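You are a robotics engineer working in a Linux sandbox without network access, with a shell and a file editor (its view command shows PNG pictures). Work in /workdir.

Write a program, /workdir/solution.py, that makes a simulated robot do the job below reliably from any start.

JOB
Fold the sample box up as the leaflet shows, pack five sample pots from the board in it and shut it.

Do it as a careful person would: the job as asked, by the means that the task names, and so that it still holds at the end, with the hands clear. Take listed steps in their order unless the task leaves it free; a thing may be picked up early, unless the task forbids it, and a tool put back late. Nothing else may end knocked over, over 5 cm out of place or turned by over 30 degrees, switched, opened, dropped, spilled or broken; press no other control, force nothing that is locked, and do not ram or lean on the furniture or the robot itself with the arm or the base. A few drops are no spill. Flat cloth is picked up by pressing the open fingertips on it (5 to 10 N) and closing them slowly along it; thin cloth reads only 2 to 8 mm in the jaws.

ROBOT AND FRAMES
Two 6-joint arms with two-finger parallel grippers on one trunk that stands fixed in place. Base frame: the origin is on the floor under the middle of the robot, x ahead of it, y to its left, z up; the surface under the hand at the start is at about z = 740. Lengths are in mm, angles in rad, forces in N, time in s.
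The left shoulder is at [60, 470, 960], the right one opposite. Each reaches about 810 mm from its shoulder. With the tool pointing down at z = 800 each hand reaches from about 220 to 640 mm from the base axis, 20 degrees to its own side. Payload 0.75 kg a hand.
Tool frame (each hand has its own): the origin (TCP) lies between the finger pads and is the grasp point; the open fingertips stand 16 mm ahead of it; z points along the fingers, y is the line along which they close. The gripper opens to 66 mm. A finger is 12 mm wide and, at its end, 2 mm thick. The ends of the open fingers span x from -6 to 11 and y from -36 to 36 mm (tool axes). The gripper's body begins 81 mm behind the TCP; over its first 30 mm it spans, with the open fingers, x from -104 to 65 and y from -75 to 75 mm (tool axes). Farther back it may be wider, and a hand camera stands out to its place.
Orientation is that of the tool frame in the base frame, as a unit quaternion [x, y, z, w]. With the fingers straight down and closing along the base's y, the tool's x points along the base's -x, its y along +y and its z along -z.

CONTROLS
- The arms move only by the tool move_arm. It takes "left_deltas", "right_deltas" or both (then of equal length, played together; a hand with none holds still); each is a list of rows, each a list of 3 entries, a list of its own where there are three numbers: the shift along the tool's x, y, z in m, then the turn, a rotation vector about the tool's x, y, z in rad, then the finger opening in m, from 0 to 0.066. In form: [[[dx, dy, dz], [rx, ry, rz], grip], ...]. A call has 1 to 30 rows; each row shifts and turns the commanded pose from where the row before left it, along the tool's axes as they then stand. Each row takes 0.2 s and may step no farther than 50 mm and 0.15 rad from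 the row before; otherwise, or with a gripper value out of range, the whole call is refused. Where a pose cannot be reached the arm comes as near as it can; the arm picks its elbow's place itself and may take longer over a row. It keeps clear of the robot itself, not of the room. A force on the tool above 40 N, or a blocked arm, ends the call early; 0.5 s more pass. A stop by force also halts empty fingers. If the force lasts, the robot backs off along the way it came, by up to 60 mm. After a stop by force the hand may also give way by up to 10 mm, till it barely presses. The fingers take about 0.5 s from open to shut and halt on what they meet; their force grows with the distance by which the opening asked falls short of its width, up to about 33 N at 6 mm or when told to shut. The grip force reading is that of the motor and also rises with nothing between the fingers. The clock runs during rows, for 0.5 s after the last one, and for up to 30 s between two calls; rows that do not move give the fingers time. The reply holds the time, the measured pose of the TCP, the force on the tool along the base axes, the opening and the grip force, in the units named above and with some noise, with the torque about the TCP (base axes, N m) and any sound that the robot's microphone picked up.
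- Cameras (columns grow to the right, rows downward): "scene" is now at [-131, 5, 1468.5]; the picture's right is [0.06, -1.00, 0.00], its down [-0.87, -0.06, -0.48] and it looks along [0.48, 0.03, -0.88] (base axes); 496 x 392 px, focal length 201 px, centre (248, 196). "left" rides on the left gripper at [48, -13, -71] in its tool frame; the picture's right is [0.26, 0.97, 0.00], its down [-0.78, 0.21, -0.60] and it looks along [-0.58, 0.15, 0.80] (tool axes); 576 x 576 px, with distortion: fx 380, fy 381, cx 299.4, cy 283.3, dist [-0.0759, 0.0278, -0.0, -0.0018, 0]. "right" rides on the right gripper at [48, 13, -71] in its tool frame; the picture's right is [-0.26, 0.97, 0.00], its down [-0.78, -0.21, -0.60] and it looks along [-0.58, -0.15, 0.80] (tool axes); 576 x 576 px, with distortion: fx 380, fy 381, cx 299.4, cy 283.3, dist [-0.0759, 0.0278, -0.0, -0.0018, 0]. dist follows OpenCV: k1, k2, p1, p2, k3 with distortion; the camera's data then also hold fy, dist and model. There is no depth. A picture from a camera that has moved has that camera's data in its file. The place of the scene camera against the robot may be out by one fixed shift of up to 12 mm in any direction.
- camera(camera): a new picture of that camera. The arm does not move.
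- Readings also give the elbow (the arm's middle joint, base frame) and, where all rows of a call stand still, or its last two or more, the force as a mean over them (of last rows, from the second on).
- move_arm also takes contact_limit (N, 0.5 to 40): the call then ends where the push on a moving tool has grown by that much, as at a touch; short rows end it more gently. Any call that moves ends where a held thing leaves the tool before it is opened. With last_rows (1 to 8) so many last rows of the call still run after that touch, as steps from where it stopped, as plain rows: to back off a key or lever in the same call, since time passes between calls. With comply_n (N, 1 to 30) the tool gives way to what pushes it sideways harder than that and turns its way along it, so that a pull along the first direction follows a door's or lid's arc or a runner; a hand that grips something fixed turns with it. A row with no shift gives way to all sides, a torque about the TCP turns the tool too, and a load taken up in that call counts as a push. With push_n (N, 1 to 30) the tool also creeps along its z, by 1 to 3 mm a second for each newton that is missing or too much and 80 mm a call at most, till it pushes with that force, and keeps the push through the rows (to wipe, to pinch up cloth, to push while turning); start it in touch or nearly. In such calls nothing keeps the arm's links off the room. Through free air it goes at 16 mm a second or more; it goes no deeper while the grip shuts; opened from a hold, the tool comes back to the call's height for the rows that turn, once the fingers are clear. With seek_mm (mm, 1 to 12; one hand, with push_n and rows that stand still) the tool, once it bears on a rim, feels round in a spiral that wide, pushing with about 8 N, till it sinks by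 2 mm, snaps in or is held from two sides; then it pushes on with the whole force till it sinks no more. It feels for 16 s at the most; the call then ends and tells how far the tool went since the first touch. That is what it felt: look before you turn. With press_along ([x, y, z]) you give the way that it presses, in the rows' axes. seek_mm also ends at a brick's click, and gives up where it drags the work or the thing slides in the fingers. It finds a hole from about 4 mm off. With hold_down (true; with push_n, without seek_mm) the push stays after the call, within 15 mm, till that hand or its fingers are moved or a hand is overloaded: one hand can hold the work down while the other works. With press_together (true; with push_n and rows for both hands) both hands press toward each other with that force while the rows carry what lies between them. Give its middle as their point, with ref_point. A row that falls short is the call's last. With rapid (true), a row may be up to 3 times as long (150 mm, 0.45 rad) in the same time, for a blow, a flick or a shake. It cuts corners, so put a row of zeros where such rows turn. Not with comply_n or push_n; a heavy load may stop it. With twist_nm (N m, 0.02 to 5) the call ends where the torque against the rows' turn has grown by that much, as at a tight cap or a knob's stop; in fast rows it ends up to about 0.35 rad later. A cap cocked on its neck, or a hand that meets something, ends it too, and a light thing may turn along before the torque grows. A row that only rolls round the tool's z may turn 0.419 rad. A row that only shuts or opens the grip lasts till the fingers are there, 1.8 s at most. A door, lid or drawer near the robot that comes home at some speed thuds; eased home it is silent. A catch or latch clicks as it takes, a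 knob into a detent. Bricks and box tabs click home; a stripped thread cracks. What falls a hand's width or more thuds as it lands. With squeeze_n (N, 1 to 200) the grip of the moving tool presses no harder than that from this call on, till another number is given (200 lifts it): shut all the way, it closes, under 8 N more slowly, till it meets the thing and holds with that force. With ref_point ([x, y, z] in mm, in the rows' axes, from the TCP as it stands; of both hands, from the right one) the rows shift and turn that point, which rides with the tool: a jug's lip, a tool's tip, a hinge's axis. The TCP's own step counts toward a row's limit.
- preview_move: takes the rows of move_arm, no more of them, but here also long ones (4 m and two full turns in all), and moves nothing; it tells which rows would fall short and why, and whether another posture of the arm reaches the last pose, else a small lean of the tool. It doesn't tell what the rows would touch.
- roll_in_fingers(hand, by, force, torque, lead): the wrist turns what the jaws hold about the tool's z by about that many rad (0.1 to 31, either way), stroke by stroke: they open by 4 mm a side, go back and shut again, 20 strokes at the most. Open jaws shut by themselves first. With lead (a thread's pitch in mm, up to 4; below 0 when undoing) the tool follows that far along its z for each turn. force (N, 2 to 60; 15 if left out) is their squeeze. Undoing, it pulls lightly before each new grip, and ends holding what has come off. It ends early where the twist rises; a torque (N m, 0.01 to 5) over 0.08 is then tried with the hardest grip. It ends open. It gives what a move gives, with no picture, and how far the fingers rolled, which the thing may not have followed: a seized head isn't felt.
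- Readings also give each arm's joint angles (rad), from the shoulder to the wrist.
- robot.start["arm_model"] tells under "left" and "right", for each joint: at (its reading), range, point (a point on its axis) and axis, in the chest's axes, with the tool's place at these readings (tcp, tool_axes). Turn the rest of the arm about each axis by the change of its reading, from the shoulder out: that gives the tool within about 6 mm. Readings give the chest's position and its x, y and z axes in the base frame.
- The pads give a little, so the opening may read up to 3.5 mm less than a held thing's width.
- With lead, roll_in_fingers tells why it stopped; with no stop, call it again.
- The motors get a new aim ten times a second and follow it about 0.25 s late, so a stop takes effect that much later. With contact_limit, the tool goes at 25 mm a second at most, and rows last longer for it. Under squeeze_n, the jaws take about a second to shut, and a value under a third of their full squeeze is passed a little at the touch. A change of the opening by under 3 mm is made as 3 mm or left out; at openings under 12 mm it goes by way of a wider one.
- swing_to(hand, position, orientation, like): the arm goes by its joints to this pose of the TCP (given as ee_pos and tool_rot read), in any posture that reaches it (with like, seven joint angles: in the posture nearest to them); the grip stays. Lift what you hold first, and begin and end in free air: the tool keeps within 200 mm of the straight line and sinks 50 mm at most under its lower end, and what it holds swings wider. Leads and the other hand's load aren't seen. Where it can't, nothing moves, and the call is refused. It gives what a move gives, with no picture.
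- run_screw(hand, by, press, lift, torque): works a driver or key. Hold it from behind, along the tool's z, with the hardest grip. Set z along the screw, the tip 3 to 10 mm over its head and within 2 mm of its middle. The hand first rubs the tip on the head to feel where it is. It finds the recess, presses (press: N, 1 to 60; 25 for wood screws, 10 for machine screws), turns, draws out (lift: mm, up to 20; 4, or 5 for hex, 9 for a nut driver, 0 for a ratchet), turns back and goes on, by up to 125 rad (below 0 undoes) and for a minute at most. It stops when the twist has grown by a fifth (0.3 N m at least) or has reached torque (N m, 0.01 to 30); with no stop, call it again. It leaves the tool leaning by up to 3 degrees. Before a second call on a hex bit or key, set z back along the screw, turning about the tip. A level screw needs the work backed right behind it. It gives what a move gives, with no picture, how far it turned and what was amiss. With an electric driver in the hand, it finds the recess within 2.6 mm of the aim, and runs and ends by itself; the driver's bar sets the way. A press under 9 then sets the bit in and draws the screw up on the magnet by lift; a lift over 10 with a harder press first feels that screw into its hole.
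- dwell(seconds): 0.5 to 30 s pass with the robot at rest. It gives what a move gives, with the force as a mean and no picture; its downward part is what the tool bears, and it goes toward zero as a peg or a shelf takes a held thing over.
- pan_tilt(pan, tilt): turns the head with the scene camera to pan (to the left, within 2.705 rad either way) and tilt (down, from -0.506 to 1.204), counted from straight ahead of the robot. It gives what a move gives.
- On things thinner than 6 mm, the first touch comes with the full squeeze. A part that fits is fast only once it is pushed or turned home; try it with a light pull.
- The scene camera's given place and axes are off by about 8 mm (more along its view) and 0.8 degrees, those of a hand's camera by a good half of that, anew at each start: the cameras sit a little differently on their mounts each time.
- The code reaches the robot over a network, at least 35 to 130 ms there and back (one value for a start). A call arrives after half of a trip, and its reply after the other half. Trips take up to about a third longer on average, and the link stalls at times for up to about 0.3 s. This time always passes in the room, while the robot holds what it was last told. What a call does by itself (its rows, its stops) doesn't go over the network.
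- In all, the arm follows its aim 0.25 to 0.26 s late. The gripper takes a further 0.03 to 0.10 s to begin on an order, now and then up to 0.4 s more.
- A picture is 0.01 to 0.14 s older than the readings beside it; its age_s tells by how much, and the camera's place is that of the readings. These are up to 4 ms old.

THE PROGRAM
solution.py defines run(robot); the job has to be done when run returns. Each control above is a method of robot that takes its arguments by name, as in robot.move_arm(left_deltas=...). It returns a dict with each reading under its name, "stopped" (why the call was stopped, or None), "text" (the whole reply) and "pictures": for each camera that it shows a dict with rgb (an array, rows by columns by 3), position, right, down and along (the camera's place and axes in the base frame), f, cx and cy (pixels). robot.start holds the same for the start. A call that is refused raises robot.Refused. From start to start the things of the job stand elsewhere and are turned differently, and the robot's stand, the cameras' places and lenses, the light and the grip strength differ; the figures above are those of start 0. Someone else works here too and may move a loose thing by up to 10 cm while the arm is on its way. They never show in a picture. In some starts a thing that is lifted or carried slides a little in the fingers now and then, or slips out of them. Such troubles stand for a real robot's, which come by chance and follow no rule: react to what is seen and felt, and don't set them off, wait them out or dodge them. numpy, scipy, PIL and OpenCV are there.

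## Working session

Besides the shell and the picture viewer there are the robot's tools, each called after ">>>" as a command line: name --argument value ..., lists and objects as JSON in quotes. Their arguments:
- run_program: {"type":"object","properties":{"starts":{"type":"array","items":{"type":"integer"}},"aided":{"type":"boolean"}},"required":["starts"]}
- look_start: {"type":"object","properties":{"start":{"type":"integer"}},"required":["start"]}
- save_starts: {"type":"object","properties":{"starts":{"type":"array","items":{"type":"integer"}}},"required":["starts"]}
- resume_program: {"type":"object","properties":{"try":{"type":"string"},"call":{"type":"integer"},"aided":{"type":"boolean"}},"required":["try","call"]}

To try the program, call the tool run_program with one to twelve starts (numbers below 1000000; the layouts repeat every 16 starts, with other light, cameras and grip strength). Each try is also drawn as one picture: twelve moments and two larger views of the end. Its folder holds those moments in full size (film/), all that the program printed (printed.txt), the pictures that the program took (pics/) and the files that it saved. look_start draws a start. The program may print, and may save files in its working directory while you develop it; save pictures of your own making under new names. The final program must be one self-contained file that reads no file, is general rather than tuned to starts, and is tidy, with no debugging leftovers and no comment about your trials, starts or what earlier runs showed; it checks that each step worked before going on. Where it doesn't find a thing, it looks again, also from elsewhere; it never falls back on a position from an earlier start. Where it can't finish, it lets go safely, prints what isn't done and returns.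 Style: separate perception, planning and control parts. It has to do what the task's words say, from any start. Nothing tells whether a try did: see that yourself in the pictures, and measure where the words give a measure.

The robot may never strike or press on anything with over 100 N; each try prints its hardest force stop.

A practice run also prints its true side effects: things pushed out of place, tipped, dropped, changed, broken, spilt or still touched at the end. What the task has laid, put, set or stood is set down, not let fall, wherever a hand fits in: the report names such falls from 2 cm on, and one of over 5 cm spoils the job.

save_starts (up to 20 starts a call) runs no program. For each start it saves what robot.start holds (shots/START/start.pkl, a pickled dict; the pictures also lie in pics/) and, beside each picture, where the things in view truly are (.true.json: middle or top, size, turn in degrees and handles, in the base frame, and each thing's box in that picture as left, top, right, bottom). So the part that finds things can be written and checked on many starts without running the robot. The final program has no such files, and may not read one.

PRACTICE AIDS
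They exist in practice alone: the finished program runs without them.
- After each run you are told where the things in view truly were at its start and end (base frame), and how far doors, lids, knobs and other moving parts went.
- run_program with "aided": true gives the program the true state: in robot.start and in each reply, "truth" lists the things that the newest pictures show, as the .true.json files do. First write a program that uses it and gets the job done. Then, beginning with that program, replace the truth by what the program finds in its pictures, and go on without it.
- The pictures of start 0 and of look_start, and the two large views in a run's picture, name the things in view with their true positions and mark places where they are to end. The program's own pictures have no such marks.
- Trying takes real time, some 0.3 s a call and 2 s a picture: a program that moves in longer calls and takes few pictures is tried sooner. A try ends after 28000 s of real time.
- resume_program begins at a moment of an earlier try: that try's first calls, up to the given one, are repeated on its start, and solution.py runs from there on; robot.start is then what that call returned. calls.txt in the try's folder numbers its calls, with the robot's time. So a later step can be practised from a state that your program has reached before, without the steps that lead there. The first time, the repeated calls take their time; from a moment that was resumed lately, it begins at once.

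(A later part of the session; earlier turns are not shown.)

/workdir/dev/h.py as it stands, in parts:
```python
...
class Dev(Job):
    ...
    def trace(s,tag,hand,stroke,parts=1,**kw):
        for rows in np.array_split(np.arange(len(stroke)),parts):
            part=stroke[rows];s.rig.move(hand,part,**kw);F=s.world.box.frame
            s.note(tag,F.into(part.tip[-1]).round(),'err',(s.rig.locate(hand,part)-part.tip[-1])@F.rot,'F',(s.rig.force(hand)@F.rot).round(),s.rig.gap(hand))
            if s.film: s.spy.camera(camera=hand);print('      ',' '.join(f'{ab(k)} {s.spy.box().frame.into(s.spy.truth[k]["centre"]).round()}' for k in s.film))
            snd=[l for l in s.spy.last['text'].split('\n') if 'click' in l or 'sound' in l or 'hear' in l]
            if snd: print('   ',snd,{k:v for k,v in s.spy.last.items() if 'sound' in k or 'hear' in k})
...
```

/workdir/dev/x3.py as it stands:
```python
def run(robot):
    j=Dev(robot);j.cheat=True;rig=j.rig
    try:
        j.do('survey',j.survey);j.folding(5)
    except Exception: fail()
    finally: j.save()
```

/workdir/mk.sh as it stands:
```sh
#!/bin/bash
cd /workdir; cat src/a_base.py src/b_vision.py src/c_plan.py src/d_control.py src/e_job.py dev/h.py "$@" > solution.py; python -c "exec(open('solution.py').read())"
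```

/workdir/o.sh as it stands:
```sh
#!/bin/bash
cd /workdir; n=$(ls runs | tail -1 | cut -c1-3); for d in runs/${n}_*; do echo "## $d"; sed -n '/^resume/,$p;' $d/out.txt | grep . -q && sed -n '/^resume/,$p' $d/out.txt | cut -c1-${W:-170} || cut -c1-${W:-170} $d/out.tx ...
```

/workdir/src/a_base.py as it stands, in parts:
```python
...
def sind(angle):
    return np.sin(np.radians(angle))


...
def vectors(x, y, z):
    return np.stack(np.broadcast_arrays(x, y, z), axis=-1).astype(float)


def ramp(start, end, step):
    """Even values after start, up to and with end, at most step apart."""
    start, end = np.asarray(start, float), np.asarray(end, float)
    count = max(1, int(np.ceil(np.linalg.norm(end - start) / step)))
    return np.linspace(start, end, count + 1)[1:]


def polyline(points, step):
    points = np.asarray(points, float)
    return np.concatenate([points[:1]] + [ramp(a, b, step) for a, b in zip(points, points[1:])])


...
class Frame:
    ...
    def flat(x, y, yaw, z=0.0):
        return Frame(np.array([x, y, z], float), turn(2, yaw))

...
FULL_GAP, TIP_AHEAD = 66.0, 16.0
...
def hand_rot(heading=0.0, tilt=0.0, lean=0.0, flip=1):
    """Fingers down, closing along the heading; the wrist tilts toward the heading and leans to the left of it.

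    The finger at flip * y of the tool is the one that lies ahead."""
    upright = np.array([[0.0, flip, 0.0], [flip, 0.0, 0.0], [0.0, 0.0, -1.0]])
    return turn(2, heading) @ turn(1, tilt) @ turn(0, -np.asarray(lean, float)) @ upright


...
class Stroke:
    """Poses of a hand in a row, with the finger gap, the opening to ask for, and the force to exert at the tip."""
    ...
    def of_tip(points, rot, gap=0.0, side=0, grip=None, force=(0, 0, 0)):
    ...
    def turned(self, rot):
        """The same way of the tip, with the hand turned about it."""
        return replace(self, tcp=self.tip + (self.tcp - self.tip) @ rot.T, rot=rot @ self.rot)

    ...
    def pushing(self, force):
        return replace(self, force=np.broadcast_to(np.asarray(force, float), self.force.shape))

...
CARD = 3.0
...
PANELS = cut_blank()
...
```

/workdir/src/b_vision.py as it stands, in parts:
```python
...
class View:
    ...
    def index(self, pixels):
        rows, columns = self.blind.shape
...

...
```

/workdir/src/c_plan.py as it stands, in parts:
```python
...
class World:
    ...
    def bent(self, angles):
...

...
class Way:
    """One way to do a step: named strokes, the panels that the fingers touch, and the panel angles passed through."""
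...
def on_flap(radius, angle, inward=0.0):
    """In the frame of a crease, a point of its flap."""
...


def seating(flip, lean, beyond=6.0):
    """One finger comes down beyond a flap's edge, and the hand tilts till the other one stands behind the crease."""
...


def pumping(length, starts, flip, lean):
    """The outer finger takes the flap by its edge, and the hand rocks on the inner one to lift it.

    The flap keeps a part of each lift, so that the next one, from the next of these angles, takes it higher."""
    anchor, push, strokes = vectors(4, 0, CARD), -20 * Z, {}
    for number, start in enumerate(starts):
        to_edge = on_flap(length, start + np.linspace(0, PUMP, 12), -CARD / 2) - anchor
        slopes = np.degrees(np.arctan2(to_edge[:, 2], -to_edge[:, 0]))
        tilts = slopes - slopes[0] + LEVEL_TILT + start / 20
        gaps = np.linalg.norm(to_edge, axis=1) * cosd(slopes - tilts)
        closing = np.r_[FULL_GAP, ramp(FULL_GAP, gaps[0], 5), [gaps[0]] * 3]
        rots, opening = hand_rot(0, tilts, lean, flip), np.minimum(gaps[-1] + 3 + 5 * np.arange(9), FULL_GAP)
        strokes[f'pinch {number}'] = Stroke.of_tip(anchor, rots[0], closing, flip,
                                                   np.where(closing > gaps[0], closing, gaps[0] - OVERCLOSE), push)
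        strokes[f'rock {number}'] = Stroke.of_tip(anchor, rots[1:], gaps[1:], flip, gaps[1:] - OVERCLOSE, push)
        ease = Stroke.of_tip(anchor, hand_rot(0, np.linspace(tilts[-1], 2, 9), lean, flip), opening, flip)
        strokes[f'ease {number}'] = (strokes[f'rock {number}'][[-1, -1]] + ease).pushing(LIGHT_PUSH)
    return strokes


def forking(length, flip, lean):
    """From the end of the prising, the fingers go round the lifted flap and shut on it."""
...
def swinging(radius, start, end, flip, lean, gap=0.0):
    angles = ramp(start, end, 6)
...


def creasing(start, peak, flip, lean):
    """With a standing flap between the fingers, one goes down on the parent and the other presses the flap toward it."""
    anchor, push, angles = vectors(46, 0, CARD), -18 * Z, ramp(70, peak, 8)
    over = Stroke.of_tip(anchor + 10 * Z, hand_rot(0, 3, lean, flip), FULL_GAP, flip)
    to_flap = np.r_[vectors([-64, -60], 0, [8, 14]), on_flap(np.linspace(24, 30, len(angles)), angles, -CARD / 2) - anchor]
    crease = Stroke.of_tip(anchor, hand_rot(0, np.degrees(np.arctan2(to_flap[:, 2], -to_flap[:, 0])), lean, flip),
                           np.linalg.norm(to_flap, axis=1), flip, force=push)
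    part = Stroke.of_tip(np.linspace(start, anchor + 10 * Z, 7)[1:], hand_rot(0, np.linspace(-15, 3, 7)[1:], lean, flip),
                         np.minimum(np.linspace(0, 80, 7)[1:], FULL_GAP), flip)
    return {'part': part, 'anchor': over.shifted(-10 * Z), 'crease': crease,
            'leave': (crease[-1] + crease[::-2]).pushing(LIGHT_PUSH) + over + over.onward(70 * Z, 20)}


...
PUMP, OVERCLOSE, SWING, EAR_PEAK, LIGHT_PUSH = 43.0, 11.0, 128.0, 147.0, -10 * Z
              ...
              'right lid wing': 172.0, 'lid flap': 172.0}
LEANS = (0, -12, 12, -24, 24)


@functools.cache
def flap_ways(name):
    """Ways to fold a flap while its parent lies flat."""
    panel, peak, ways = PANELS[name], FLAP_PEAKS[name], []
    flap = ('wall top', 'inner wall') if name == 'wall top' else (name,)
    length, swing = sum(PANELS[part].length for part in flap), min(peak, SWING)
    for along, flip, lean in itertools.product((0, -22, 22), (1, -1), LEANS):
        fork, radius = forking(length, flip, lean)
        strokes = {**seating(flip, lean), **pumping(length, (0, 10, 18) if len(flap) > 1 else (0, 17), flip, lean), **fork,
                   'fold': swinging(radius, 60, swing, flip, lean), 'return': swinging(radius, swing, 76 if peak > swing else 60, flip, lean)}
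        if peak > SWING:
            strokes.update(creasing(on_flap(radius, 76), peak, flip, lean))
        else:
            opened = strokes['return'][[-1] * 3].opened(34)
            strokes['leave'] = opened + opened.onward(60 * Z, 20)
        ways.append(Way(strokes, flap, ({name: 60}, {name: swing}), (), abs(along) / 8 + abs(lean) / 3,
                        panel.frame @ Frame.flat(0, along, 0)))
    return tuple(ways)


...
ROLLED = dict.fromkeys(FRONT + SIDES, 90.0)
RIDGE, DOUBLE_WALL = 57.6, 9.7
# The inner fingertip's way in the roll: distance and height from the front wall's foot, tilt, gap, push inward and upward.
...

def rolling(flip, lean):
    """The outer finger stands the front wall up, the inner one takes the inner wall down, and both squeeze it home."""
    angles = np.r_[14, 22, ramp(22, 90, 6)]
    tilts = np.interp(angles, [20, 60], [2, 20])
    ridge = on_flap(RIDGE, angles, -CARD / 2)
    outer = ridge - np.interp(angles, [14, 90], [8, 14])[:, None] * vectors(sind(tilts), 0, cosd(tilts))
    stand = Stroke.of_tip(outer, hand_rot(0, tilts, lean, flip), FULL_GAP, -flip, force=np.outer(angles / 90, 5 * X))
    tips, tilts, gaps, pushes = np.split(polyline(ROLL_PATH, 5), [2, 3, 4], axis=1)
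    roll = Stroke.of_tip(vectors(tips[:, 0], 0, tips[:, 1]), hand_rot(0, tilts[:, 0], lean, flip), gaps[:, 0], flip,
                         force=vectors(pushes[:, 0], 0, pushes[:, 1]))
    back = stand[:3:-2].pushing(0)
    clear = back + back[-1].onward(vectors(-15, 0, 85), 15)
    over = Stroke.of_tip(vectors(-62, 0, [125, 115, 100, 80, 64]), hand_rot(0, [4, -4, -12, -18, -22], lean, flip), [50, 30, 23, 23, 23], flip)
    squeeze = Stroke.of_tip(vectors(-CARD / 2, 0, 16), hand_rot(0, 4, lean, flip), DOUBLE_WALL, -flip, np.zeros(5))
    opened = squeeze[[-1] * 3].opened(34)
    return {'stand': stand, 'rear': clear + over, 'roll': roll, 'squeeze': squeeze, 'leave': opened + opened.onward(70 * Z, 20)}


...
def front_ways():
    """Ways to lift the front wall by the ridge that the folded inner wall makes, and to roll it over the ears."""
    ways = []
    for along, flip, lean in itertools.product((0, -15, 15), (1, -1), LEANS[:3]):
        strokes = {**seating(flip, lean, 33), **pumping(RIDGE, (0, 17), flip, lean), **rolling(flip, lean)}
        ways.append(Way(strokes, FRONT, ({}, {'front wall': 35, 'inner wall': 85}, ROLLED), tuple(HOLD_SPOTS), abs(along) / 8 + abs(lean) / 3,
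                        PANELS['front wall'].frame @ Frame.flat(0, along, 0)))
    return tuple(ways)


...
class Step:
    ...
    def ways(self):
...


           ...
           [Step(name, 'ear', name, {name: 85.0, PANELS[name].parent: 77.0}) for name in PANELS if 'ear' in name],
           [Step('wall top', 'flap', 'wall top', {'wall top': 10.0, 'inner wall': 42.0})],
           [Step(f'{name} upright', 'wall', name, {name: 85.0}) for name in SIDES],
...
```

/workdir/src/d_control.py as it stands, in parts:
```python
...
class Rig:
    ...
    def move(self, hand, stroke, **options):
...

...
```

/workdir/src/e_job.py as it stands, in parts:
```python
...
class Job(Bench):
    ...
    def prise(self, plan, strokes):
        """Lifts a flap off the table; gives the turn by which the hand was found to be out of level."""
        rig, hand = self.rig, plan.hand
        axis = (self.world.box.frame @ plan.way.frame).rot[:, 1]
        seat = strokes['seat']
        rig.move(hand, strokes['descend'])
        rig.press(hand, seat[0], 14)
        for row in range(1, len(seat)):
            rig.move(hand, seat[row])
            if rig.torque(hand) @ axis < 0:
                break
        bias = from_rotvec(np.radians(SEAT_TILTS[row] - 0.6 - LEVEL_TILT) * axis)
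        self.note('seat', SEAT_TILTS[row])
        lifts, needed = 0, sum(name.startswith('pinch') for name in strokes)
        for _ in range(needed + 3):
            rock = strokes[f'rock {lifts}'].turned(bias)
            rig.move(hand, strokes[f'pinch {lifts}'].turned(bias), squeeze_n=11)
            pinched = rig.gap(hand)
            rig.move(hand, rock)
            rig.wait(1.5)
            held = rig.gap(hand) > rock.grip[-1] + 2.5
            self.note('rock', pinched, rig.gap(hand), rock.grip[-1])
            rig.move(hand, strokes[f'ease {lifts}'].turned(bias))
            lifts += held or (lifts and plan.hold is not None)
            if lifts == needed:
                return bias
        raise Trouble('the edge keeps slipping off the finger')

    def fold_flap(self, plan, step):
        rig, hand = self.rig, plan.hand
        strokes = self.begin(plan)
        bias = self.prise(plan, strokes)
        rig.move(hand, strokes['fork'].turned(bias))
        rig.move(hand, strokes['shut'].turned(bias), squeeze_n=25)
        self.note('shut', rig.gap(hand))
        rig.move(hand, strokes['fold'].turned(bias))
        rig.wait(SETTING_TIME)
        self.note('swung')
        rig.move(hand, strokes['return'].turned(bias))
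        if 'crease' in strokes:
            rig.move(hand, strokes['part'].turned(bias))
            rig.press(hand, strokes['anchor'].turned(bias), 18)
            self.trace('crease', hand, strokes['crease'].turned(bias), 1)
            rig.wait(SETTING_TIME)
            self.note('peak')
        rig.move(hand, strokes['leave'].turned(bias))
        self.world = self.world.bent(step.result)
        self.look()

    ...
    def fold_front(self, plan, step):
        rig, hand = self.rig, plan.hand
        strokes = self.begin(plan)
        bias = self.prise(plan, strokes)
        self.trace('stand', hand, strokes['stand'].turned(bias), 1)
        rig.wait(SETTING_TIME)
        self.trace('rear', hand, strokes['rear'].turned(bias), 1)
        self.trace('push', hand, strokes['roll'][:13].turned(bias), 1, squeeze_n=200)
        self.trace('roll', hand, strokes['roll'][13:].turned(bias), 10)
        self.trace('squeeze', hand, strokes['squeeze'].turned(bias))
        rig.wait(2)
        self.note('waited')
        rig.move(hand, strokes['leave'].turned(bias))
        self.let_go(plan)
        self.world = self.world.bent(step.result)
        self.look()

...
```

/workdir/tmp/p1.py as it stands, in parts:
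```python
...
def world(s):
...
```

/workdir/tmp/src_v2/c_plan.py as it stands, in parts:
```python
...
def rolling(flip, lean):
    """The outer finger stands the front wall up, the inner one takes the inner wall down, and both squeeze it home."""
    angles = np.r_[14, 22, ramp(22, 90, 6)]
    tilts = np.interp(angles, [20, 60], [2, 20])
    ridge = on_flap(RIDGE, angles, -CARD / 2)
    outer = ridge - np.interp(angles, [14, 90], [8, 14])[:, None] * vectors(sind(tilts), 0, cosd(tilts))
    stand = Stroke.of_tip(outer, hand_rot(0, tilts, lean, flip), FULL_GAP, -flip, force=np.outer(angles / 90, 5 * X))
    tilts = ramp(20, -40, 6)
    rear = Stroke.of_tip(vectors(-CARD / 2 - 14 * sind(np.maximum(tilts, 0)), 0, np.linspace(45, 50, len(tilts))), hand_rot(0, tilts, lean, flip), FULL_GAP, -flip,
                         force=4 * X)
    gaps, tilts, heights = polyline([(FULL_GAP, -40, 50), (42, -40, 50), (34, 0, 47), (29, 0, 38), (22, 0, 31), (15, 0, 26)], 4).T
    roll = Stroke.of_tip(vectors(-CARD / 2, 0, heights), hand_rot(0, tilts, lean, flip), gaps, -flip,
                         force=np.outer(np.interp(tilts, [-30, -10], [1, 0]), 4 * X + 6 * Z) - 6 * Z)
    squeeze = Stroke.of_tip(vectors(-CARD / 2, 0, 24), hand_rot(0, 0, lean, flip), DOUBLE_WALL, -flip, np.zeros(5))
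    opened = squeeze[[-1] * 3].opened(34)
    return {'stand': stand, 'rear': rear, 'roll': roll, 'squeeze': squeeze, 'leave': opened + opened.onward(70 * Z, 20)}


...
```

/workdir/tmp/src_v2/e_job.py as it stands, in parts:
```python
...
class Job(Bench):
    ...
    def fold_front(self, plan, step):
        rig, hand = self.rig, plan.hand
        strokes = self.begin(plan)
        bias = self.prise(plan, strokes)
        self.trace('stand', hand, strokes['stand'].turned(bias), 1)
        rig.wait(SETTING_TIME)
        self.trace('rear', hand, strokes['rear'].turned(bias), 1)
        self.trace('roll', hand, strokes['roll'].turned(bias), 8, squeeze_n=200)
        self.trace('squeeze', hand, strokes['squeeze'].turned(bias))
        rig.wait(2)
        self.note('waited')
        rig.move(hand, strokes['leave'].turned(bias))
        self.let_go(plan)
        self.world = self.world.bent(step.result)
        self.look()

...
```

```bash
cd /workdir; python - <<'E'
p='src/c_plan.py';s=open(p).read()
s=s.replace("start + np.linspace(0, PUMP, 12)","start + np.r_[np.linspace(0, 2.1, 8), 2.8, 4, ramp(4, PUMP, 4)]")
open(p,'w').write(s)
p='src/e_job.py';s=open(p).read()
s=s.replace("lifts += held or (lifts and plan.hold is not None)","lifts += held or lifts > 0")
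open(p,'w').write(s)
E
./mk.sh dev/x3.py; sed -n '/before right/,$p' runs/047_start0/out.txt | head -12 | cut -c1-150; sed -n 50,68p runs/047_start0/log.txt
```

```text
== before right side call 44 t 138 361,390,-25 
  plan right side left 4 8.0
   fit 47 l 0 0.87 [ 0.5 -0.  -0.1] 
   seat -2.0 | 361,390,-25 
   rock 55.1 38.6 40.5 | 363,387,-24 
   rock 53.1 39.6 40.5 | 362,388,-25 
   rock 50.8 40.9 40.5 | 359,390,-25 
   rock 47.5 40.6 40.5 | 357,391,-25 
   rock 45.9 39.6 40.5 | 357,394,-26 
Traceback (most recent call last):
  File "solution.py", line 1894, in do
    f(*a);s.mark(name)
50 move_arm l [480.  339.  760.4] F[-4.  3. 22.] g64.4 1
51 move_arm l [479.6 339.2 760.1] F[-1.  1. 15.] g64.7 1
52 move_arm l [479.2 339.3 759.7] F[-1.  1. 13.] g64.7 1
53 move_arm l [479.  339.6 759.2] F[-0.  0. 12.] g64.7 1
54 move_arm l [479.1 339.5 759.2] F[-1.  2. 12.] g65.0 1
55 move_arm l [479.  339.6 759. ] F[ 1.  1. 13.] g65.0 1
56 move_arm l [478.2 340.4 758.9] F[ 5. -2. 14.] g55.1 7
57 move_arm l [463.  351.5 770. ] F[ 0.  1. 15.] g38.9 14
58 dwell  0
59 move_arm l [481.5 339.9 761. ] F[-5.  1. 16.] g64.7 15
60 move_arm l [478.3 341.1 758.9] F[ 4. -1. 13.] g53.1 7
61 move_arm l [464.1 351.1 770.7] F[ 6. -0. 10.] g39.9 14
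62 dwell  0
63 move_arm l [481.  339.9 760.8] F[-6.  2. 14.] g65.0 15
64 move_arm l [478.3 341.  758.9] F[ 5. -2. 11.] g50.8 7
65 move_arm l [464.7 351.1 771. ] F[ 4. -0. 11.] g41.2 14
66 dwell  0
67 move_arm l [481.6 340.6 760.8] F[-5.  1. 15.] g64.4 15
68 move_arm l [477.1 342.1 758.8] F[ 2.  0. 14.] g47.5 7
```

>>> resume_program --try "048_start7" --call 187 --aided true

```text
start 7: the program ran to its end; ended at 722 s after 93 calls; force stops 1, the hardest at 52 N; side effects: sample box inner is still touched; sample box right dust is still touched; picture: runs/055_start7/film.png
truly, at the start (base frame, mm): sample box middle [404.0, 277.0, 741.0], turned -96.0 degrees; sample pot middle [378.0, 3.0, 761.0], turned -148.0 degrees; sample box inside top [405.0, 277.0, 743.0], turned -96.0 degrees; sample pot middle [453.0, -127.0, 761.0], turned -97.0 degrees; sample pot middle [453.0, -37.0, 761.0], turned -114.0 degrees; sample pot middle [528.0, -77.0, 761.0], turned -80.0 degrees; sample pot middle [378.0, -87.0, 761.0], turned -131.0 degrees; sample box front wall middle [305.0, 288.0, 741.0], turned to -0.0 degrees (shut 90.0, open 0.0); sample box wall top middle [278.0, 291.0, 741.0], turned to -0.0 degrees (shut 90.0, open 0.0); sample box right side middle [389.0, 151.0, 741.0], turned to 0.0 degrees (shut 90.0, open 0.0); sample box inner wall middle [251.0, 294.0, 741.0], turned to -0.0 degrees (shut 90.0, open 0.0); sample box right front ear middle [290.0, 163.0, 741.0], turned to -0.0 degrees (shut 90.0, open 0.0); sample box back wall middle [502.0, 266.0, 741.0], turned to -0.0 degrees (shut 90.0, open 0.0); sample box left side middle [418.0, 402.0, 741.0], turned to 0.0 degrees (shut 90.0, open 0.0); sample box left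 front ear middle [318.0, 413.0, 741.0], turned to -0.0 degrees (shut 90.0, open 0.0); sample box right back ear middle [487.0, 140.0, 741.0], turned to 0.0 degrees (shut 90.0, open 0.0)
truly, at the end (base frame, mm): sample box middle [475.0, 343.0, 741.0], turned -167.0 degrees; sample pot middle [378.0, 3.0, 761.0], turned -148.0 degrees; sample box inside top [475.0, 342.0, 743.0], turned -167.0 degrees; sample pot middle [378.0, -87.0, 761.0], turned -131.0 degrees; sample box wall top middle [459.0, 412.0, 793.0], turned to 36.8 degrees (shut 90.0, open 0.0); sample box right lid wing middle [405.0, 127.0, 741.0], turned to -0.0 degrees (shut 90.0, open 0.0); sample box inner wall middle [465.0, 387.0, 796.0], turned to 51.4 degrees (shut 90.0, open 0.0); sample box front wall middle [458.0, 415.0, 766.0], turned to 91.6 degrees (shut 90.0, open 0.0); sample box right front ear middle [386.0, 389.0, 769.0], turned to 104.0 degrees (shut 90.0, open 0.0); sample box left front ear middle [534.0, 423.0, 769.0], turned to 102.9 degrees (shut 90.0, open 0.0); sample box lid middle [517.0, 156.0, 741.0], turned to 0.0 degrees (shut 90.0, open 0.0); sample box right side middle [373.0, 320.0, 766.0], turned to 83.5 degrees (shut 90.0, open 0.0); sample box lid flap middle [537.0, 69.0, 742.0], turned to 0.1 degrees (shut 90.0, open 0.0); sample box left side middle [576.0, 367.0, 766.0], turned to 83.1 degrees (shut 90.0, open 0.0); sample box right back ear middle [416.0, 254.0, 769.0], turned to 82.9 degrees (shut 90.0, open 0.0); sample box back wall middle [497.0, 247.0, 741.0], turned to -0.0 degrees (shut 90.0, open 0.0)
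truly, parts that move: sample box front wall turns from 90 (shut) to 0 (open) degrees: -0 at the start, -1.1 to 93.3 on the way, 91.6 at the end; sample box wall top turns from 90 (shut) to 0 (open) degrees: -0 at the start, -0 to 37.4 on the way, 36.8 at the end; sample box right side turns from 90 (shut) to 0 (open) degrees: 0 at the start, 0 to 85.3 on the way, 83.5 at the end; sample box inner wall turns from 90 (shut) to 0 (open) degrees: -0 at the start, -0 to 69.9 on the way, 51.4 at the end; sample box right front ear turns from 90 (shut) to 0 (open) degrees: -0 at the start, -0 to 123.2 on the way, 104 at the end; sample box back wall turns from 90 (shut) to 0 (open) degrees: -0 at the start, -0.1 to 0.1 on the way, -0 at the end; sample box left side turns from 90 (shut) to 0 (open) degrees: 0 at the start, 0 to 85.9 on the way, 83.1 at the end; sample box left front ear turns from 90 (shut) to 0 (open) degrees: -0 at the start, -0 to 120.7 on the way, 102.9 at the end
Traceback (most recent call last): | File "solution.py", line 1824, in fold_front | File "solution.py", line 1950, in trace | File "solution.py", line 1613, in move | <run_path>.Trouble: the left hand was stopped: stopped in row 2 (left hand): the force on the tool passed its limit at 52 N (the readings are from after the stop); the commanded pose is now the measured one
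```

```bash
cd /workdir; X="fit\|held 1\|plan" ./o.sh
```

```text
## runs/055_start7
resume before inner wall 513.0 513.0
   seat -1.5 | 461,333,-168 RS:80 RFE:84 RBE:83 LS:76 LFE:84 LBE:87
   rock 54.7 50.6 43.4 | 461,333,-168 WT:22 IW:22
   rock 50.6 48.0 42.1 | 461,334,-168 WT:20 IW:37
   rock 47.0 42.9 40.2 | 461,335,-167 WT:14 IW:50
   shut 2.2 | 464,331,-167 FW:2 WT:16 IW:41
   swung | 464,329,-167 WT:22 IW:70
== wall top call 220 t 584 458,328,-168 WT:9 IW:39
== left side upright call 229 t 605 456,327,-167 LS:86
== right side upright call 238 t 627 456,325,-167 RS:85
   station [ 467.2  344.6 -166. ] | 456,325,-167 
== before front wall call 249 t 654 468,343,-166 LS:86
   seat -2.0 | 468,344,-166 FW:3 WT:14 IW:56
   rock 58.6 54.1 48.7 | 468,344,-166 FW:45 WT:19 IW:59
   rock 47.7 45.4 45.6 | 468,344,-166 RFE:86 FW:68 WT:12 IW:45 LFE:86
   stand [ -0. -80.  46.] err [ 1.   1.9 -0.7] F [ 2. -5.  2.] 65.9 | 469,344,-166 RFE:90 FW:90 WT:10 IW:39 LS:84 LFE:90
   rear [  -0. -136.   64.] err [ 1.4  0.9 -1.5] F [-1. -0.  2.] 35.8 | 469,344,-166 RFE:85 FW:51 LFE:85
   push [ -0. -81.  64.] err [ 1.3  4.8 -0.8] F [ 3. -2.  6.] 23.0 | 469,344,-166 RS:83 RFE:88 FW:82 WT:12 IW:45 LFE:88
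   roll [ -0. -68.  64.] err [ 1.1  2.7 -2.8] F [ 6. -5.  6.] 22.7 | 469,344,-166 RFE:94 FW:91 WT:16 IW:51 LFE:94
   roll [ -0. -63.  59.] err [ 0.8  2.  -1.4] F [ 4. -6. 12.] 22.7 | 470,344,-166 RFE:116 FW:93 WT:24 IW:62 LFE:116
   roll [ -0. -59.  54.] err [ 0.7 -1.2  2. ] F [  9. -10.  23.] 23.0 | 470,344,-166 RFE:122 WT:30 LFE:119
   roll [ -0. -56.  48.] err [-1.2 -3.5  7.1] F [ 16. -11.  34.] 23.4 | 471,344,-166 RFE:123 WT:37 IW:55
      278 move_arm l [451.8 416.8 805.5] F[-11.   8.  23.] g23.0 2
      279 move_arm l [453.9 416.  804.6] F[-18.   7.  34.] g23.4 2
      280 move_arm l [457.3 416.1 807.2] F[1. 2. 4.] g21.8 2
   STOP 280 move_arm stopped in row 2 (left hand): the force on the tool passed its limit at 52 N (the readings
Traceback (most recent call last):
  File "solution.py", line 1824, in fold_front
    self.trace('roll', hand, strokes['roll'][13:].turned(bias), 10)
    ~~~~~~~~~~^^^^^^^^^^^^^^^^^^^^^^^^^^^^^^^^^^^^^^^^^^^^^^^^^^^^^
  File "solution.py", line 1950, in trace
    part=stroke[rows];s.rig.move(hand,part,**kw);F=s.world.box.frame
                      ~~~~~~~~~~^^^^^^^^^^^^^^^^
  File "solution.py", line 1613, in move
    raise Trouble(f'the {hand} hand was stopped: {self.reading["stopped"]}')
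<run_path>.Trouble: the left hand was stopped: stopped in row 2 (left hand): the force on the tool passed its limit at 52 N (the readings are from after the stop); the co
```

```bash
cd /workdir; python - <<'E'
p='src/c_plan.py';s=open(p).read()
old=s[s.index("def creasing("):s.index("    crease = Stroke.of_tip(anchor, hand_rot(0, np.degrees(np.arctan2(to_flap")]
new='''def creasing(start, behind, points, flip, lean):
    """With a standing flap between the fingers, one goes down behind it and the other presses it over by these points."""
    anchor, push = vectors(behind, 0, CARD), -18 * Z
    over = Stroke.of_tip(anchor + 10 * Z, hand_rot(0, 3, lean, flip), FULL_GAP, flip)
    to_flap = np.r_[vectors([-64, -60], 0, [6, 8]), points - anchor]
'''
s=s.replace(old,new)
old=s[s.index("    length, swing = sum("):s.index("@functools.cache\ndef ear_ways")]
new='''    length = sum(PANELS[part].length for part in flap)
    if name == 'wall top':
        pumps, swing, behind, points = (0, 10, 18), 95, 38, polyline(HEM_PATH, 3)
    else:
        angles = ramp(70, peak, 8)
        pumps, swing, behind, points = (0, 17), SWING, 46, on_flap(np.linspace(24, 30, len(angles)), angles, -CARD / 2)
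    for along, flip, lean in itertools.product((0, -22, 22), (1, -1), LEANS):
        fork, radius = forking(length, flip, lean)
        strokes = {**seating(flip, lean), **pumping(length, pumps, flip, lean), **fork,
                   'fold': swinging(radius, 60, swing, flip, lean), 'return': swinging(radius, swing, 76, flip, lean),
                   **creasing(on_flap(radius, 76), behind, points, flip, lean)}
        ways.append(Way(strokes, flap, ({name: 60}, {name: swing}), (), abs(along) / 8 + abs(lean) / 3,
                        panel.frame @ Frame.flat(0, along, 0)))
    return tuple(ways)


'''
s=s.replace(old,new)
s=s.replace("LEANS = (0,","HEM_PATH = vectors([-18, -9, -4, 2.5, 10.7, 19, 22], 0, [10, 12.5, 17, 19.5, 19, 15, 13.5])\nLEANS = (0,")
s=s.replace("{'wall top': 10.0, 'inner wall': 42.0}","{'wall top': 48.0, 'inner wall': 42.0}")
s=s.replace("seating(flip, lean, 33)","seating(flip, lean, 14)")
old=s[s.index("    tips, tilts, gaps, pushes = "):s.index("    squeeze = Stroke.of_tip(vectors(-CARD / 2, 0, 16)")]
new='''    tilts = ramp(20, -30, 6)
    rear = Stroke.of_tip(vectors(-CARD / 2 - 14 * sind(np.maximum(tilts, 0)), 0, np.linspace(43, 45, len(tilts))),
                         hand_rot(0, tilts, lean, flip), FULL_GAP, -flip, force=3 * X)
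    gaps, tilts, heights = polyline([(FULL_GAP, -30, 45), (33, -30, 45), (30, -3, 44), (26, 3, 32), (19, 4, 22), (11, 4, 17)], 4).T
    roll = Stroke.of_tip(vectors(-CARD / 2, 0, heights), hand_rot(0, tilts, lean, flip), gaps, -flip,
                         force=np.outer(np.interp(tilts, [-25, -5], [1, 0]), 3 * X + 6 * Z) - 6 * Z)
'''
s=s.replace(old,new)
s=s.replace("'rear': clear + over,","'rear': rear,")
old=s[s.index("RIDGE, DOUBLE_WALL = 57.6"):s.index("def rolling(")]
s=s.replace(old,"RIDGE, DOUBLE_WALL = 55.4, 9.7\n\n\n")
s=s.replace("{'front wall': 35, 'inner wall': 85}","{'front wall': 35}")
open(p,'w').write(s)
p='src/e_job.py';s=open(p).read()
s=s.replace("self.trace('push', hand, strokes['roll'][:13].turned(bias), 1, squeeze_n=200)\n        self.trace('roll', hand, strokes['roll'][13:].turned(bias), 10)","self.trace('roll', hand, strokes['roll'].turned(bias), 8, squeeze_n=200)")
old=s[s.index("        if 'crease' in strokes:"):s.index("        rig.move(hand, strokes['leave'].turned(bias))\n        self.world = self.world.bent(step.result)")]
s=s.replace(old,''.join(l[4:]+'\n' for l in old.rstrip('\n').split('\n')[1:]).replace("turned(bias), 1)","turned(bias), 7 if step.name == 'wall top' else 1)"))
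open(p,'w').write(s)
E
./mk.sh dev/x3.py
```

```text
(no output)
```

>>> resume_program --try "048_start7" --call 187 --aided true

```text
start 7: the program ran to its end; ended at 762 s after 112 calls; force stops 0; side effects: none; picture: runs/056_start7/film.png
truly, at the start (base frame, mm): sample box middle [404.0, 277.0, 741.0], turned -96.0 degrees; sample pot middle [378.0, 3.0, 761.0], turned -148.0 degrees; sample box inside top [405.0, 277.0, 743.0], turned -96.0 degrees; sample pot middle [453.0, -127.0, 761.0], turned -97.0 degrees; sample pot middle [453.0, -37.0, 761.0], turned -114.0 degrees; sample pot middle [528.0, -77.0, 761.0], turned -80.0 degrees; sample pot middle [378.0, -87.0, 761.0], turned -131.0 degrees; sample box front wall middle [305.0, 288.0, 741.0], turned to -0.0 degrees (shut 90.0, open 0.0); sample box wall top middle [278.0, 291.0, 741.0], turned to -0.0 degrees (shut 90.0, open 0.0); sample box right side middle [389.0, 151.0, 741.0], turned to 0.0 degrees (shut 90.0, open 0.0); sample box inner wall middle [251.0, 294.0, 741.0], turned to -0.0 degrees (shut 90.0, open 0.0); sample box right front ear middle [290.0, 163.0, 741.0], turned to -0.0 degrees (shut 90.0, open 0.0); sample box back wall middle [502.0, 266.0, 741.0], turned to -0.0 degrees (shut 90.0, open 0.0); sample box left side middle [418.0, 402.0, 741.0], turned to 0.0 degrees (shut 90.0, open 0.0); sample box left front ear middle [318.0, 413.0, 741.0], turned to -0.0 degrees (shut 90.0, open 0.0); sample box right back ear middle [487.0, 140.0, 741.0], turned to 0.0 degrees (shut 90.0, open 0.0)
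truly, at the end (base frame, mm): sample box middle [465.0, 350.0, 742.0], turned -164.0 degrees; sample pot middle [378.0, 3.0, 761.0], turned -148.0 degrees; sample box inside top [466.0, 348.0, 743.0], turned -164.0 degrees; sample pot middle [453.0, -127.0, 761.0], turned -97.0 degrees; sample pot middle [453.0, -37.0, 761.0], turned -114.0 degrees; sample pot middle [528.0, -77.0, 761.0], turned -80.0 degrees; sample pot middle [378.0, -87.0, 761.0], turned -131.0 degrees; sample box inner wall middle [442.0, 430.0, 798.0], turned to 72.0 degrees (shut 90.0, open 0.0); sample box wall top middle [437.0, 451.0, 784.0], turned to 29.5 degrees (shut 90.0, open 0.0); sample box left front ear middle [517.0, 441.0, 768.0], turned to 84.7 degrees (shut 90.0, open 0.0); sample box front wall middle [441.0, 436.0, 761.0], turned to 52.2 degrees (shut 90.0, open 0.0); sample box left side middle [565.0, 378.0, 766.0], turned to 85.9 degrees (shut 90.0, open 0.0); sample box right side middle [366.0, 322.0, 766.0], turned to 85.2 degrees (shut 90.0, open 0.0); sample box left back ear middle [558.0, 301.0, 768.0], turned to 86.5 degrees (shut 90.0, open 0.0); sample box right back ear middle [412.0, 258.0, 768.0], turned to 82.8 degrees (shut 90.0, open 0.0); sample box back wall middle [492.0, 255.0, 742.0], turned to -0.4 degrees (shut 90.0, open 0.0)
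truly, parts that move: sample box front wall turns from 90 (shut) to 0 (open) degrees: -0 at the start, -0.1 to 90.6 on the way, 52.2 at the end; sample box wall top turns from 90 (shut) to 0 (open) degrees: -0 at the start, -0 to 58.3 on the way, 29.5 at the end; sample box right side turns from 90 (shut) to 0 (open) degrees: 0 at the start, 0 to 87.8 on the way, 85.2 at the end; sample box inner wall turns from 90 (shut) to 0 (open) degrees: -0 at the start, -0 to 123 on the way, 72 at the end; sample box right front ear turns from 90 (shut) to 0 (open) degrees: -0 at the start, -0 to 90.9 on the way, 85.2 at the end; sample box back wall turns from 90 (shut) to 0 (open) degrees: -0 at the start, -0.4 to 0.3 on the way, -0.4 at the end; sample box left side turns from 90 (shut) to 0 (open) degrees: 0 at the start, 0 to 87.8 on the way, 85.9 at the end; sample box left front ear turns from 90 (shut) to 0 (open) degrees: -0 at the start, -0 to 90.9 on the way, 84.7 at the end
```

```bash
cd /workdir; X="fit\|held 1\|plan" ./o.sh
```

```text
## runs/056_start7
resume before inner wall 513.0 513.0
   seat -2.0 | 461,333,-168 RS:80 RFE:84 RBE:83 LS:76 LFE:84 LBE:87
   rock 60.8 50.9 43.4 | 460,334,-168 WT:21 IW:22
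   rock 50.9 48.6 42.1 | 461,334,-168 WT:19 IW:38
   rock 47.0 42.6 40.2 | 461,335,-168 WT:15 IW:53
   shut 1.9 | 463,334,-167 FW:4 IW:41
   swung | 465,329,-166 WT:20 IW:68
   crease [ 22. -85.   3.] err [ 1.1 -2.2  0.2] F [ 5. -4. 26.] 55.7 | 464,321,-167 FW:-0 WT:11 IW:46
   crease [ 22. -85.   3.] err [ 0.9 -2.4  0.4] F [ 5. -4. 25.] 49.6 | 464,321,-167 WT:14 IW:55
   crease [ 22. -85.   3.] err [ 0.9 -2.3  0.9] F [ 4. -3. 25.] 45.8 | 464,321,-167 WT:17 IW:64
   crease [ 22. -85.   3.] err [ 0.5 -1.7  1.1] F [ 4. -2. 24.] 39.7 | 464,321,-167 WT:19 IW:75
   crease [ 22. -85.   3.] err [ 0.6 -1.9  1.7] F [ 3. -3. 24.] 33.0 | 464,321,-167 IW:87
   crease [ 22. -85.   3.] err [ 0.7 -2.1  1.5] F [ 4. -3. 26.] 25.9 | 464,321,-167 IW:97
   crease [ 22. -85.   3.] err [ 0.7 -2.9  1.4] F [ 4. -3. 26.] 19.5 | 464,321,-167 IW:117
   peak | 464,321,-167 IW:119
== wall top call 229 t 603 466,318,-166 WT:9 IW:69
== left side upright call 238 t 624 464,319,-165 LS:86
== right side upright call 247 t 646 466,316,-165 RS:85
   station [ 462.2  350.6 -164.2] | 466,316,-165 
== before front wall call 258 t 674 463,348,-164 LS:86
   seat -2.0 | 464,350,-164 
   rock 62.7 54.1 46.5 | 464,350,-164 FW:41 WT:13 IW:80
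   rock 50.9 49.6 43.5 | 465,350,-164 FW:59 IW:70
   stand [ -0. -80.  44.] err [0.1 0.4 0.1] F [ 3. -6.  2.] 65.9 | 465,350,-164 RFE:90 FW:90 WT:9 LS:84 LFE:90
   rear [ -0. -75.  45.] err [-0.   0.2  0.6] F [-1. -3.  1.] 65.9 | 466,350,-164 
   roll [ -0. -75.  45.] err [0.5 0.7 0.2] F [-3. -3.  2.] 55.0 | 467,350,-164 
   roll [ -0. -75.  45.] err [0.2 1.6 0.9] F [-3. -2.  4.] 41.0 | 467,350,-165 IW:75
   roll [ -0. -75.  45.] err [ 2.3 -0.4 -0.5] F [ 0. -1. -2.] 33.3 | 467,350,-165 WT:11 IW:83
   roll [ -0. -75.  44.] err [ 2.4 -1.9 -2.2] F [ 3. -1.  3.] 30.1 | 468,350,-165 WT:14 IW:102
   roll [ -0. -75.  38.] err [ 1.4 -1.8 -1.6] F [ 4. -2.  6.] 27.5 | 468,350,-165 WT:17 IW:116
   roll [ -0. -75.  30.] err [ 0.5 -0.8  4.1] F [ 8. -4. 22.] 25.6 | 468,350,-165 WT:22 IW:118
   roll [ -0. -75.  22.] err [-1.  -1.4  3.7] F [ 5. -4. 19.] 20.2 | 468,350,-165 WT:37 IW:121 LS:86
   roll [ -0. -75.  17.] err [-1.5 -1.9  0.4] F [-1. -1. 15.] 10.6 | 468,350,-165 RS:87 WT:54 IW:123
   squeeze [ -0. -75.  16.] err [ 2.8 -2.7 -2.9] F [0. 0. 1.] 8.6 | 467,350,-164 WT:58
   waited | 467,350,-164 IW:121
== front wall call 299 t 762 465,350,-164 RS:85 RFE:85 FW:52 WT:30 IW:72 LFE:85
```

```bash
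cd /workdir; python - <<'E'
p='src/c_plan.py';s=open(p).read()
old=s[s.index("def creasing("):s.index("    part = Stroke.of_tip(np.linspace(start, anchor")]
new='''def creasing(start, behind, points, overclose, flip, lean):
    """With a standing flap between the fingers, one goes down behind it and the other presses it over by these points."""
    anchor, push = vectors(behind, 0, CARD), -18 * Z
    over = Stroke.of_tip(anchor + 10 * Z, hand_rot(0, 3, lean, flip), FULL_GAP, flip)
    to_flap = np.r_[vectors([-64], 0, [3]), points - anchor]
    gaps = np.linalg.norm(to_flap, axis=1)
    crease = Stroke.of_tip(anchor, hand_rot(0, np.degrees(np.arctan2(to_flap[:, 2], -to_flap[:, 0])), lean, flip), gaps, flip,
                           gaps - overclose, push)
'''
s=s.replace(old,new)
s=s.replace("pumps, swing, behind, points = (0, 10, 18), 95, 38, polyline(HEM_PATH, 3)","pumps, swing, crease = (0, 10, 18), 90, (18, HEM_PATH, 7)")
s=s.replace("pumps, swing, behind, points = (0, 17), SWING, 46, on_flap(np.linspace(24, 30, len(angles)), angles, -CARD / 2)","points = np.r_[vectors([-14], 0, [17]), on_flap(np.linspace(24, 30, len(angles)), angles, -CARD / 2)]\n        pumps, swing, crease = (0, 17), SWING, (46, points, 0)")
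s=s.replace("creasing(on_flap(radius, 76), behind, points, flip, lean)","creasing(on_flap(radius, 76), *crease, flip, lean)")
s=s.replace("HEM_PATH = vectors([-18, -9, -4, 2.5, 10.7, 19, 22], 0, [10, 12.5, 17, 19.5, 19, 15, 13.5])","HEM_PATH = np.r_[vectors([-40, -33, -26, -19, -13, -8, -8, -8], 0, 3.5),\n                 polyline(vectors([-7.7, -6.3, -1.3, 4.6, 9.2], 0, [4, 8.5, 13.7, 14.8, 14]), 1.5)]")
s=s.replace("'leave': (crease[-1] + crease[::-2]).pushing(LIGHT_PUSH)","'leave': replace(crease, grip=gaps + 4)[np.r_[-1, len(gaps) - 1:0:-2]].pushing(LIGHT_PUSH)")
open(p,'w').write(s)
p='src/e_job.py';s=open(p).read()
s=s.replace("7 if step.name == 'wall top' else 1)","8 if step.name == 'wall top' else 1, squeeze_n=15 if step.name == 'wall top' else 25)")
open(p,'w').write(s)
E
grep -n "'leave': replace" src/c_plan.py; sed -i 's/folding(5)/folding(3)/' dev/x3.py; ./mk.sh dev/x3.py
```

```text
205:            'leave': replace(crease, grip=gaps + 4)[np.r_[-1, len(gaps) - 1:0:-2]].pushing(LIGHT_PUSH) + over + over.onward(70 * Z, 20)}
```

>>> resume_program --try "048_start7" --call 187 --aided true

```text
start 7: the program ran to its end; ended at 513 s after 0 calls; force stops 0; side effects: none; picture: runs/057_start7/film.png
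truly, at the start (base frame, mm): sample box middle [404.0, 277.0, 741.0], turned -96.0 degrees; sample pot middle [378.0, 3.0, 761.0], turned -148.0 degrees; sample box inside top [405.0, 277.0, 743.0], turned -96.0 degrees; sample pot middle [453.0, -127.0, 761.0], turned -97.0 degrees; sample pot middle [453.0, -37.0, 761.0], turned -114.0 degrees; sample pot middle [528.0, -77.0, 761.0], turned -80.0 degrees; sample pot middle [378.0, -87.0, 761.0], turned -131.0 degrees; sample box front wall middle [305.0, 288.0, 741.0], turned to -0.0 degrees (shut 90.0, open 0.0); sample box wall top middle [278.0, 291.0, 741.0], turned to -0.0 degrees (shut 90.0, open 0.0); sample box right side middle [389.0, 151.0, 741.0], turned to 0.0 degrees (shut 90.0, open 0.0); sample box inner wall middle [251.0, 294.0, 741.0], turned to -0.0 degrees (shut 90.0, open 0.0); sample box right front ear middle [290.0, 163.0, 741.0], turned to -0.0 degrees (shut 90.0, open 0.0); sample box back wall middle [502.0, 266.0, 741.0], turned to -0.0 degrees (shut 90.0, open 0.0); sample box left side middle [418.0, 402.0, 741.0], turned to 0.0 degrees (shut 90.0, open 0.0); sample box left front ear middle [318.0, 413.0, 741.0], turned to -0.0 degrees (shut 90.0, open 0.0); sample box right back ear middle [487.0, 140.0, 741.0], turned to 0.0 degrees (shut 90.0, open 0.0)
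truly, at the end (base frame, mm): sample box middle [461.0, 333.0, 742.0], turned -168.0 degrees; sample pot middle [378.0, 3.0, 761.0], turned -148.0 degrees; sample box inside top [461.0, 331.0, 743.0], turned -168.0 degrees; sample pot middle [453.0, -127.0, 761.0], turned -97.0 degrees; sample pot middle [453.0, -37.0, 761.0], turned -114.0 degrees; sample pot middle [528.0, -77.0, 761.0], turned -80.0 degrees; sample pot middle [378.0, -87.0, 761.0], turned -131.0 degrees; sample box left front ear middle [522.0, 422.0, 772.0], turned to 84.2 degrees (shut 90.0, open 0.0); sample box right front ear middle [370.0, 388.0, 771.0], turned to 84.4 degrees (shut 90.0, open 0.0); sample box left side middle [566.0, 356.0, 765.0], turned to 76.2 degrees (shut 90.0, open 0.0); sample box front wall middle [439.0, 429.0, 742.0], turned to -0.0 degrees (shut 90.0, open 0.0); sample box right side middle [357.0, 310.0, 766.0], turned to 80.2 degrees (shut 90.0, open 0.0); sample box wall top middle [434.0, 456.0, 742.0], turned to 0.3 degrees (shut 90.0, open 0.0); sample box left back ear middle [555.0, 279.0, 772.0], turned to 86.8 degrees (shut 90.0, open 0.0); sample box inner wall middle [428.0, 483.0, 742.0], turned to -0.0 degrees (shut 90.0, open 0.0); sample box right back ear middle [400.0, 244.0, 770.0], turned to 83.0 degrees (shut 90.0, open 0.0)
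truly, parts that move: sample box front wall turns from 90 (shut) to 0 (open) degrees: -0 at the start, -0 to -0 on the way, -0 at the end; sample box wall top turns from 90 (shut) to 0 (open) degrees: -0 at the start, -0 to 0.3 on the way, 0.3 at the end; sample box right side turns from 90 (shut) to 0 (open) degrees: 0 at the start, 0 to 80.2 on the way, 80.2 at the end; sample box inner wall turns from 90 (shut) to 0 (open) degrees: -0 at the start, -0 to -0 on the way, -0 at the end; sample box right front ear turns from 90 (shut) to 0 (open) degrees: -0 at the start, -0 to 84.4 on the way, 84.4 at the end; sample box back wall turns from 90 (shut) to 0 (open) degrees: -0 at the start, -0 to -0 on the way, -0 at the end; sample box left side turns from 90 (shut) to 0 (open) degrees: 0 at the start, 0 to 76.2 on the way, 76.2 at the end; sample box left front ear turns from 90 (shut) to 0 (open) degrees: -0 at the start, -0 to 84.2 on the way, 84.2 at the end
Traceback (most recent call last): | File "solution.py", line 1969, in folding | File "solution.py", line 1873, in next_step | File "solution.py", line 1858, in move_box | <run_path>.Trouble: there is no place on the table where the next step can be done
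```

```bash
cd /workdir; X="fit\|held 1\|plan" ./o.sh
```

```text
## runs/057_start7
resume before inner wall 513.0 513.0
Traceback (most recent call last):
  File "solution.py", line 1969, in folding
  File "solution.py", line 1873, in next_step
    self.move_box(agenda)
    ~~~~~~~~~~~~~^^^^^^^^
  File "solution.py", line 1858, in move_box
    raise Trouble('there is no place on the table where the next step can be done')
<run_path>.Trouble: there is no place on the table where the next step can be done
```

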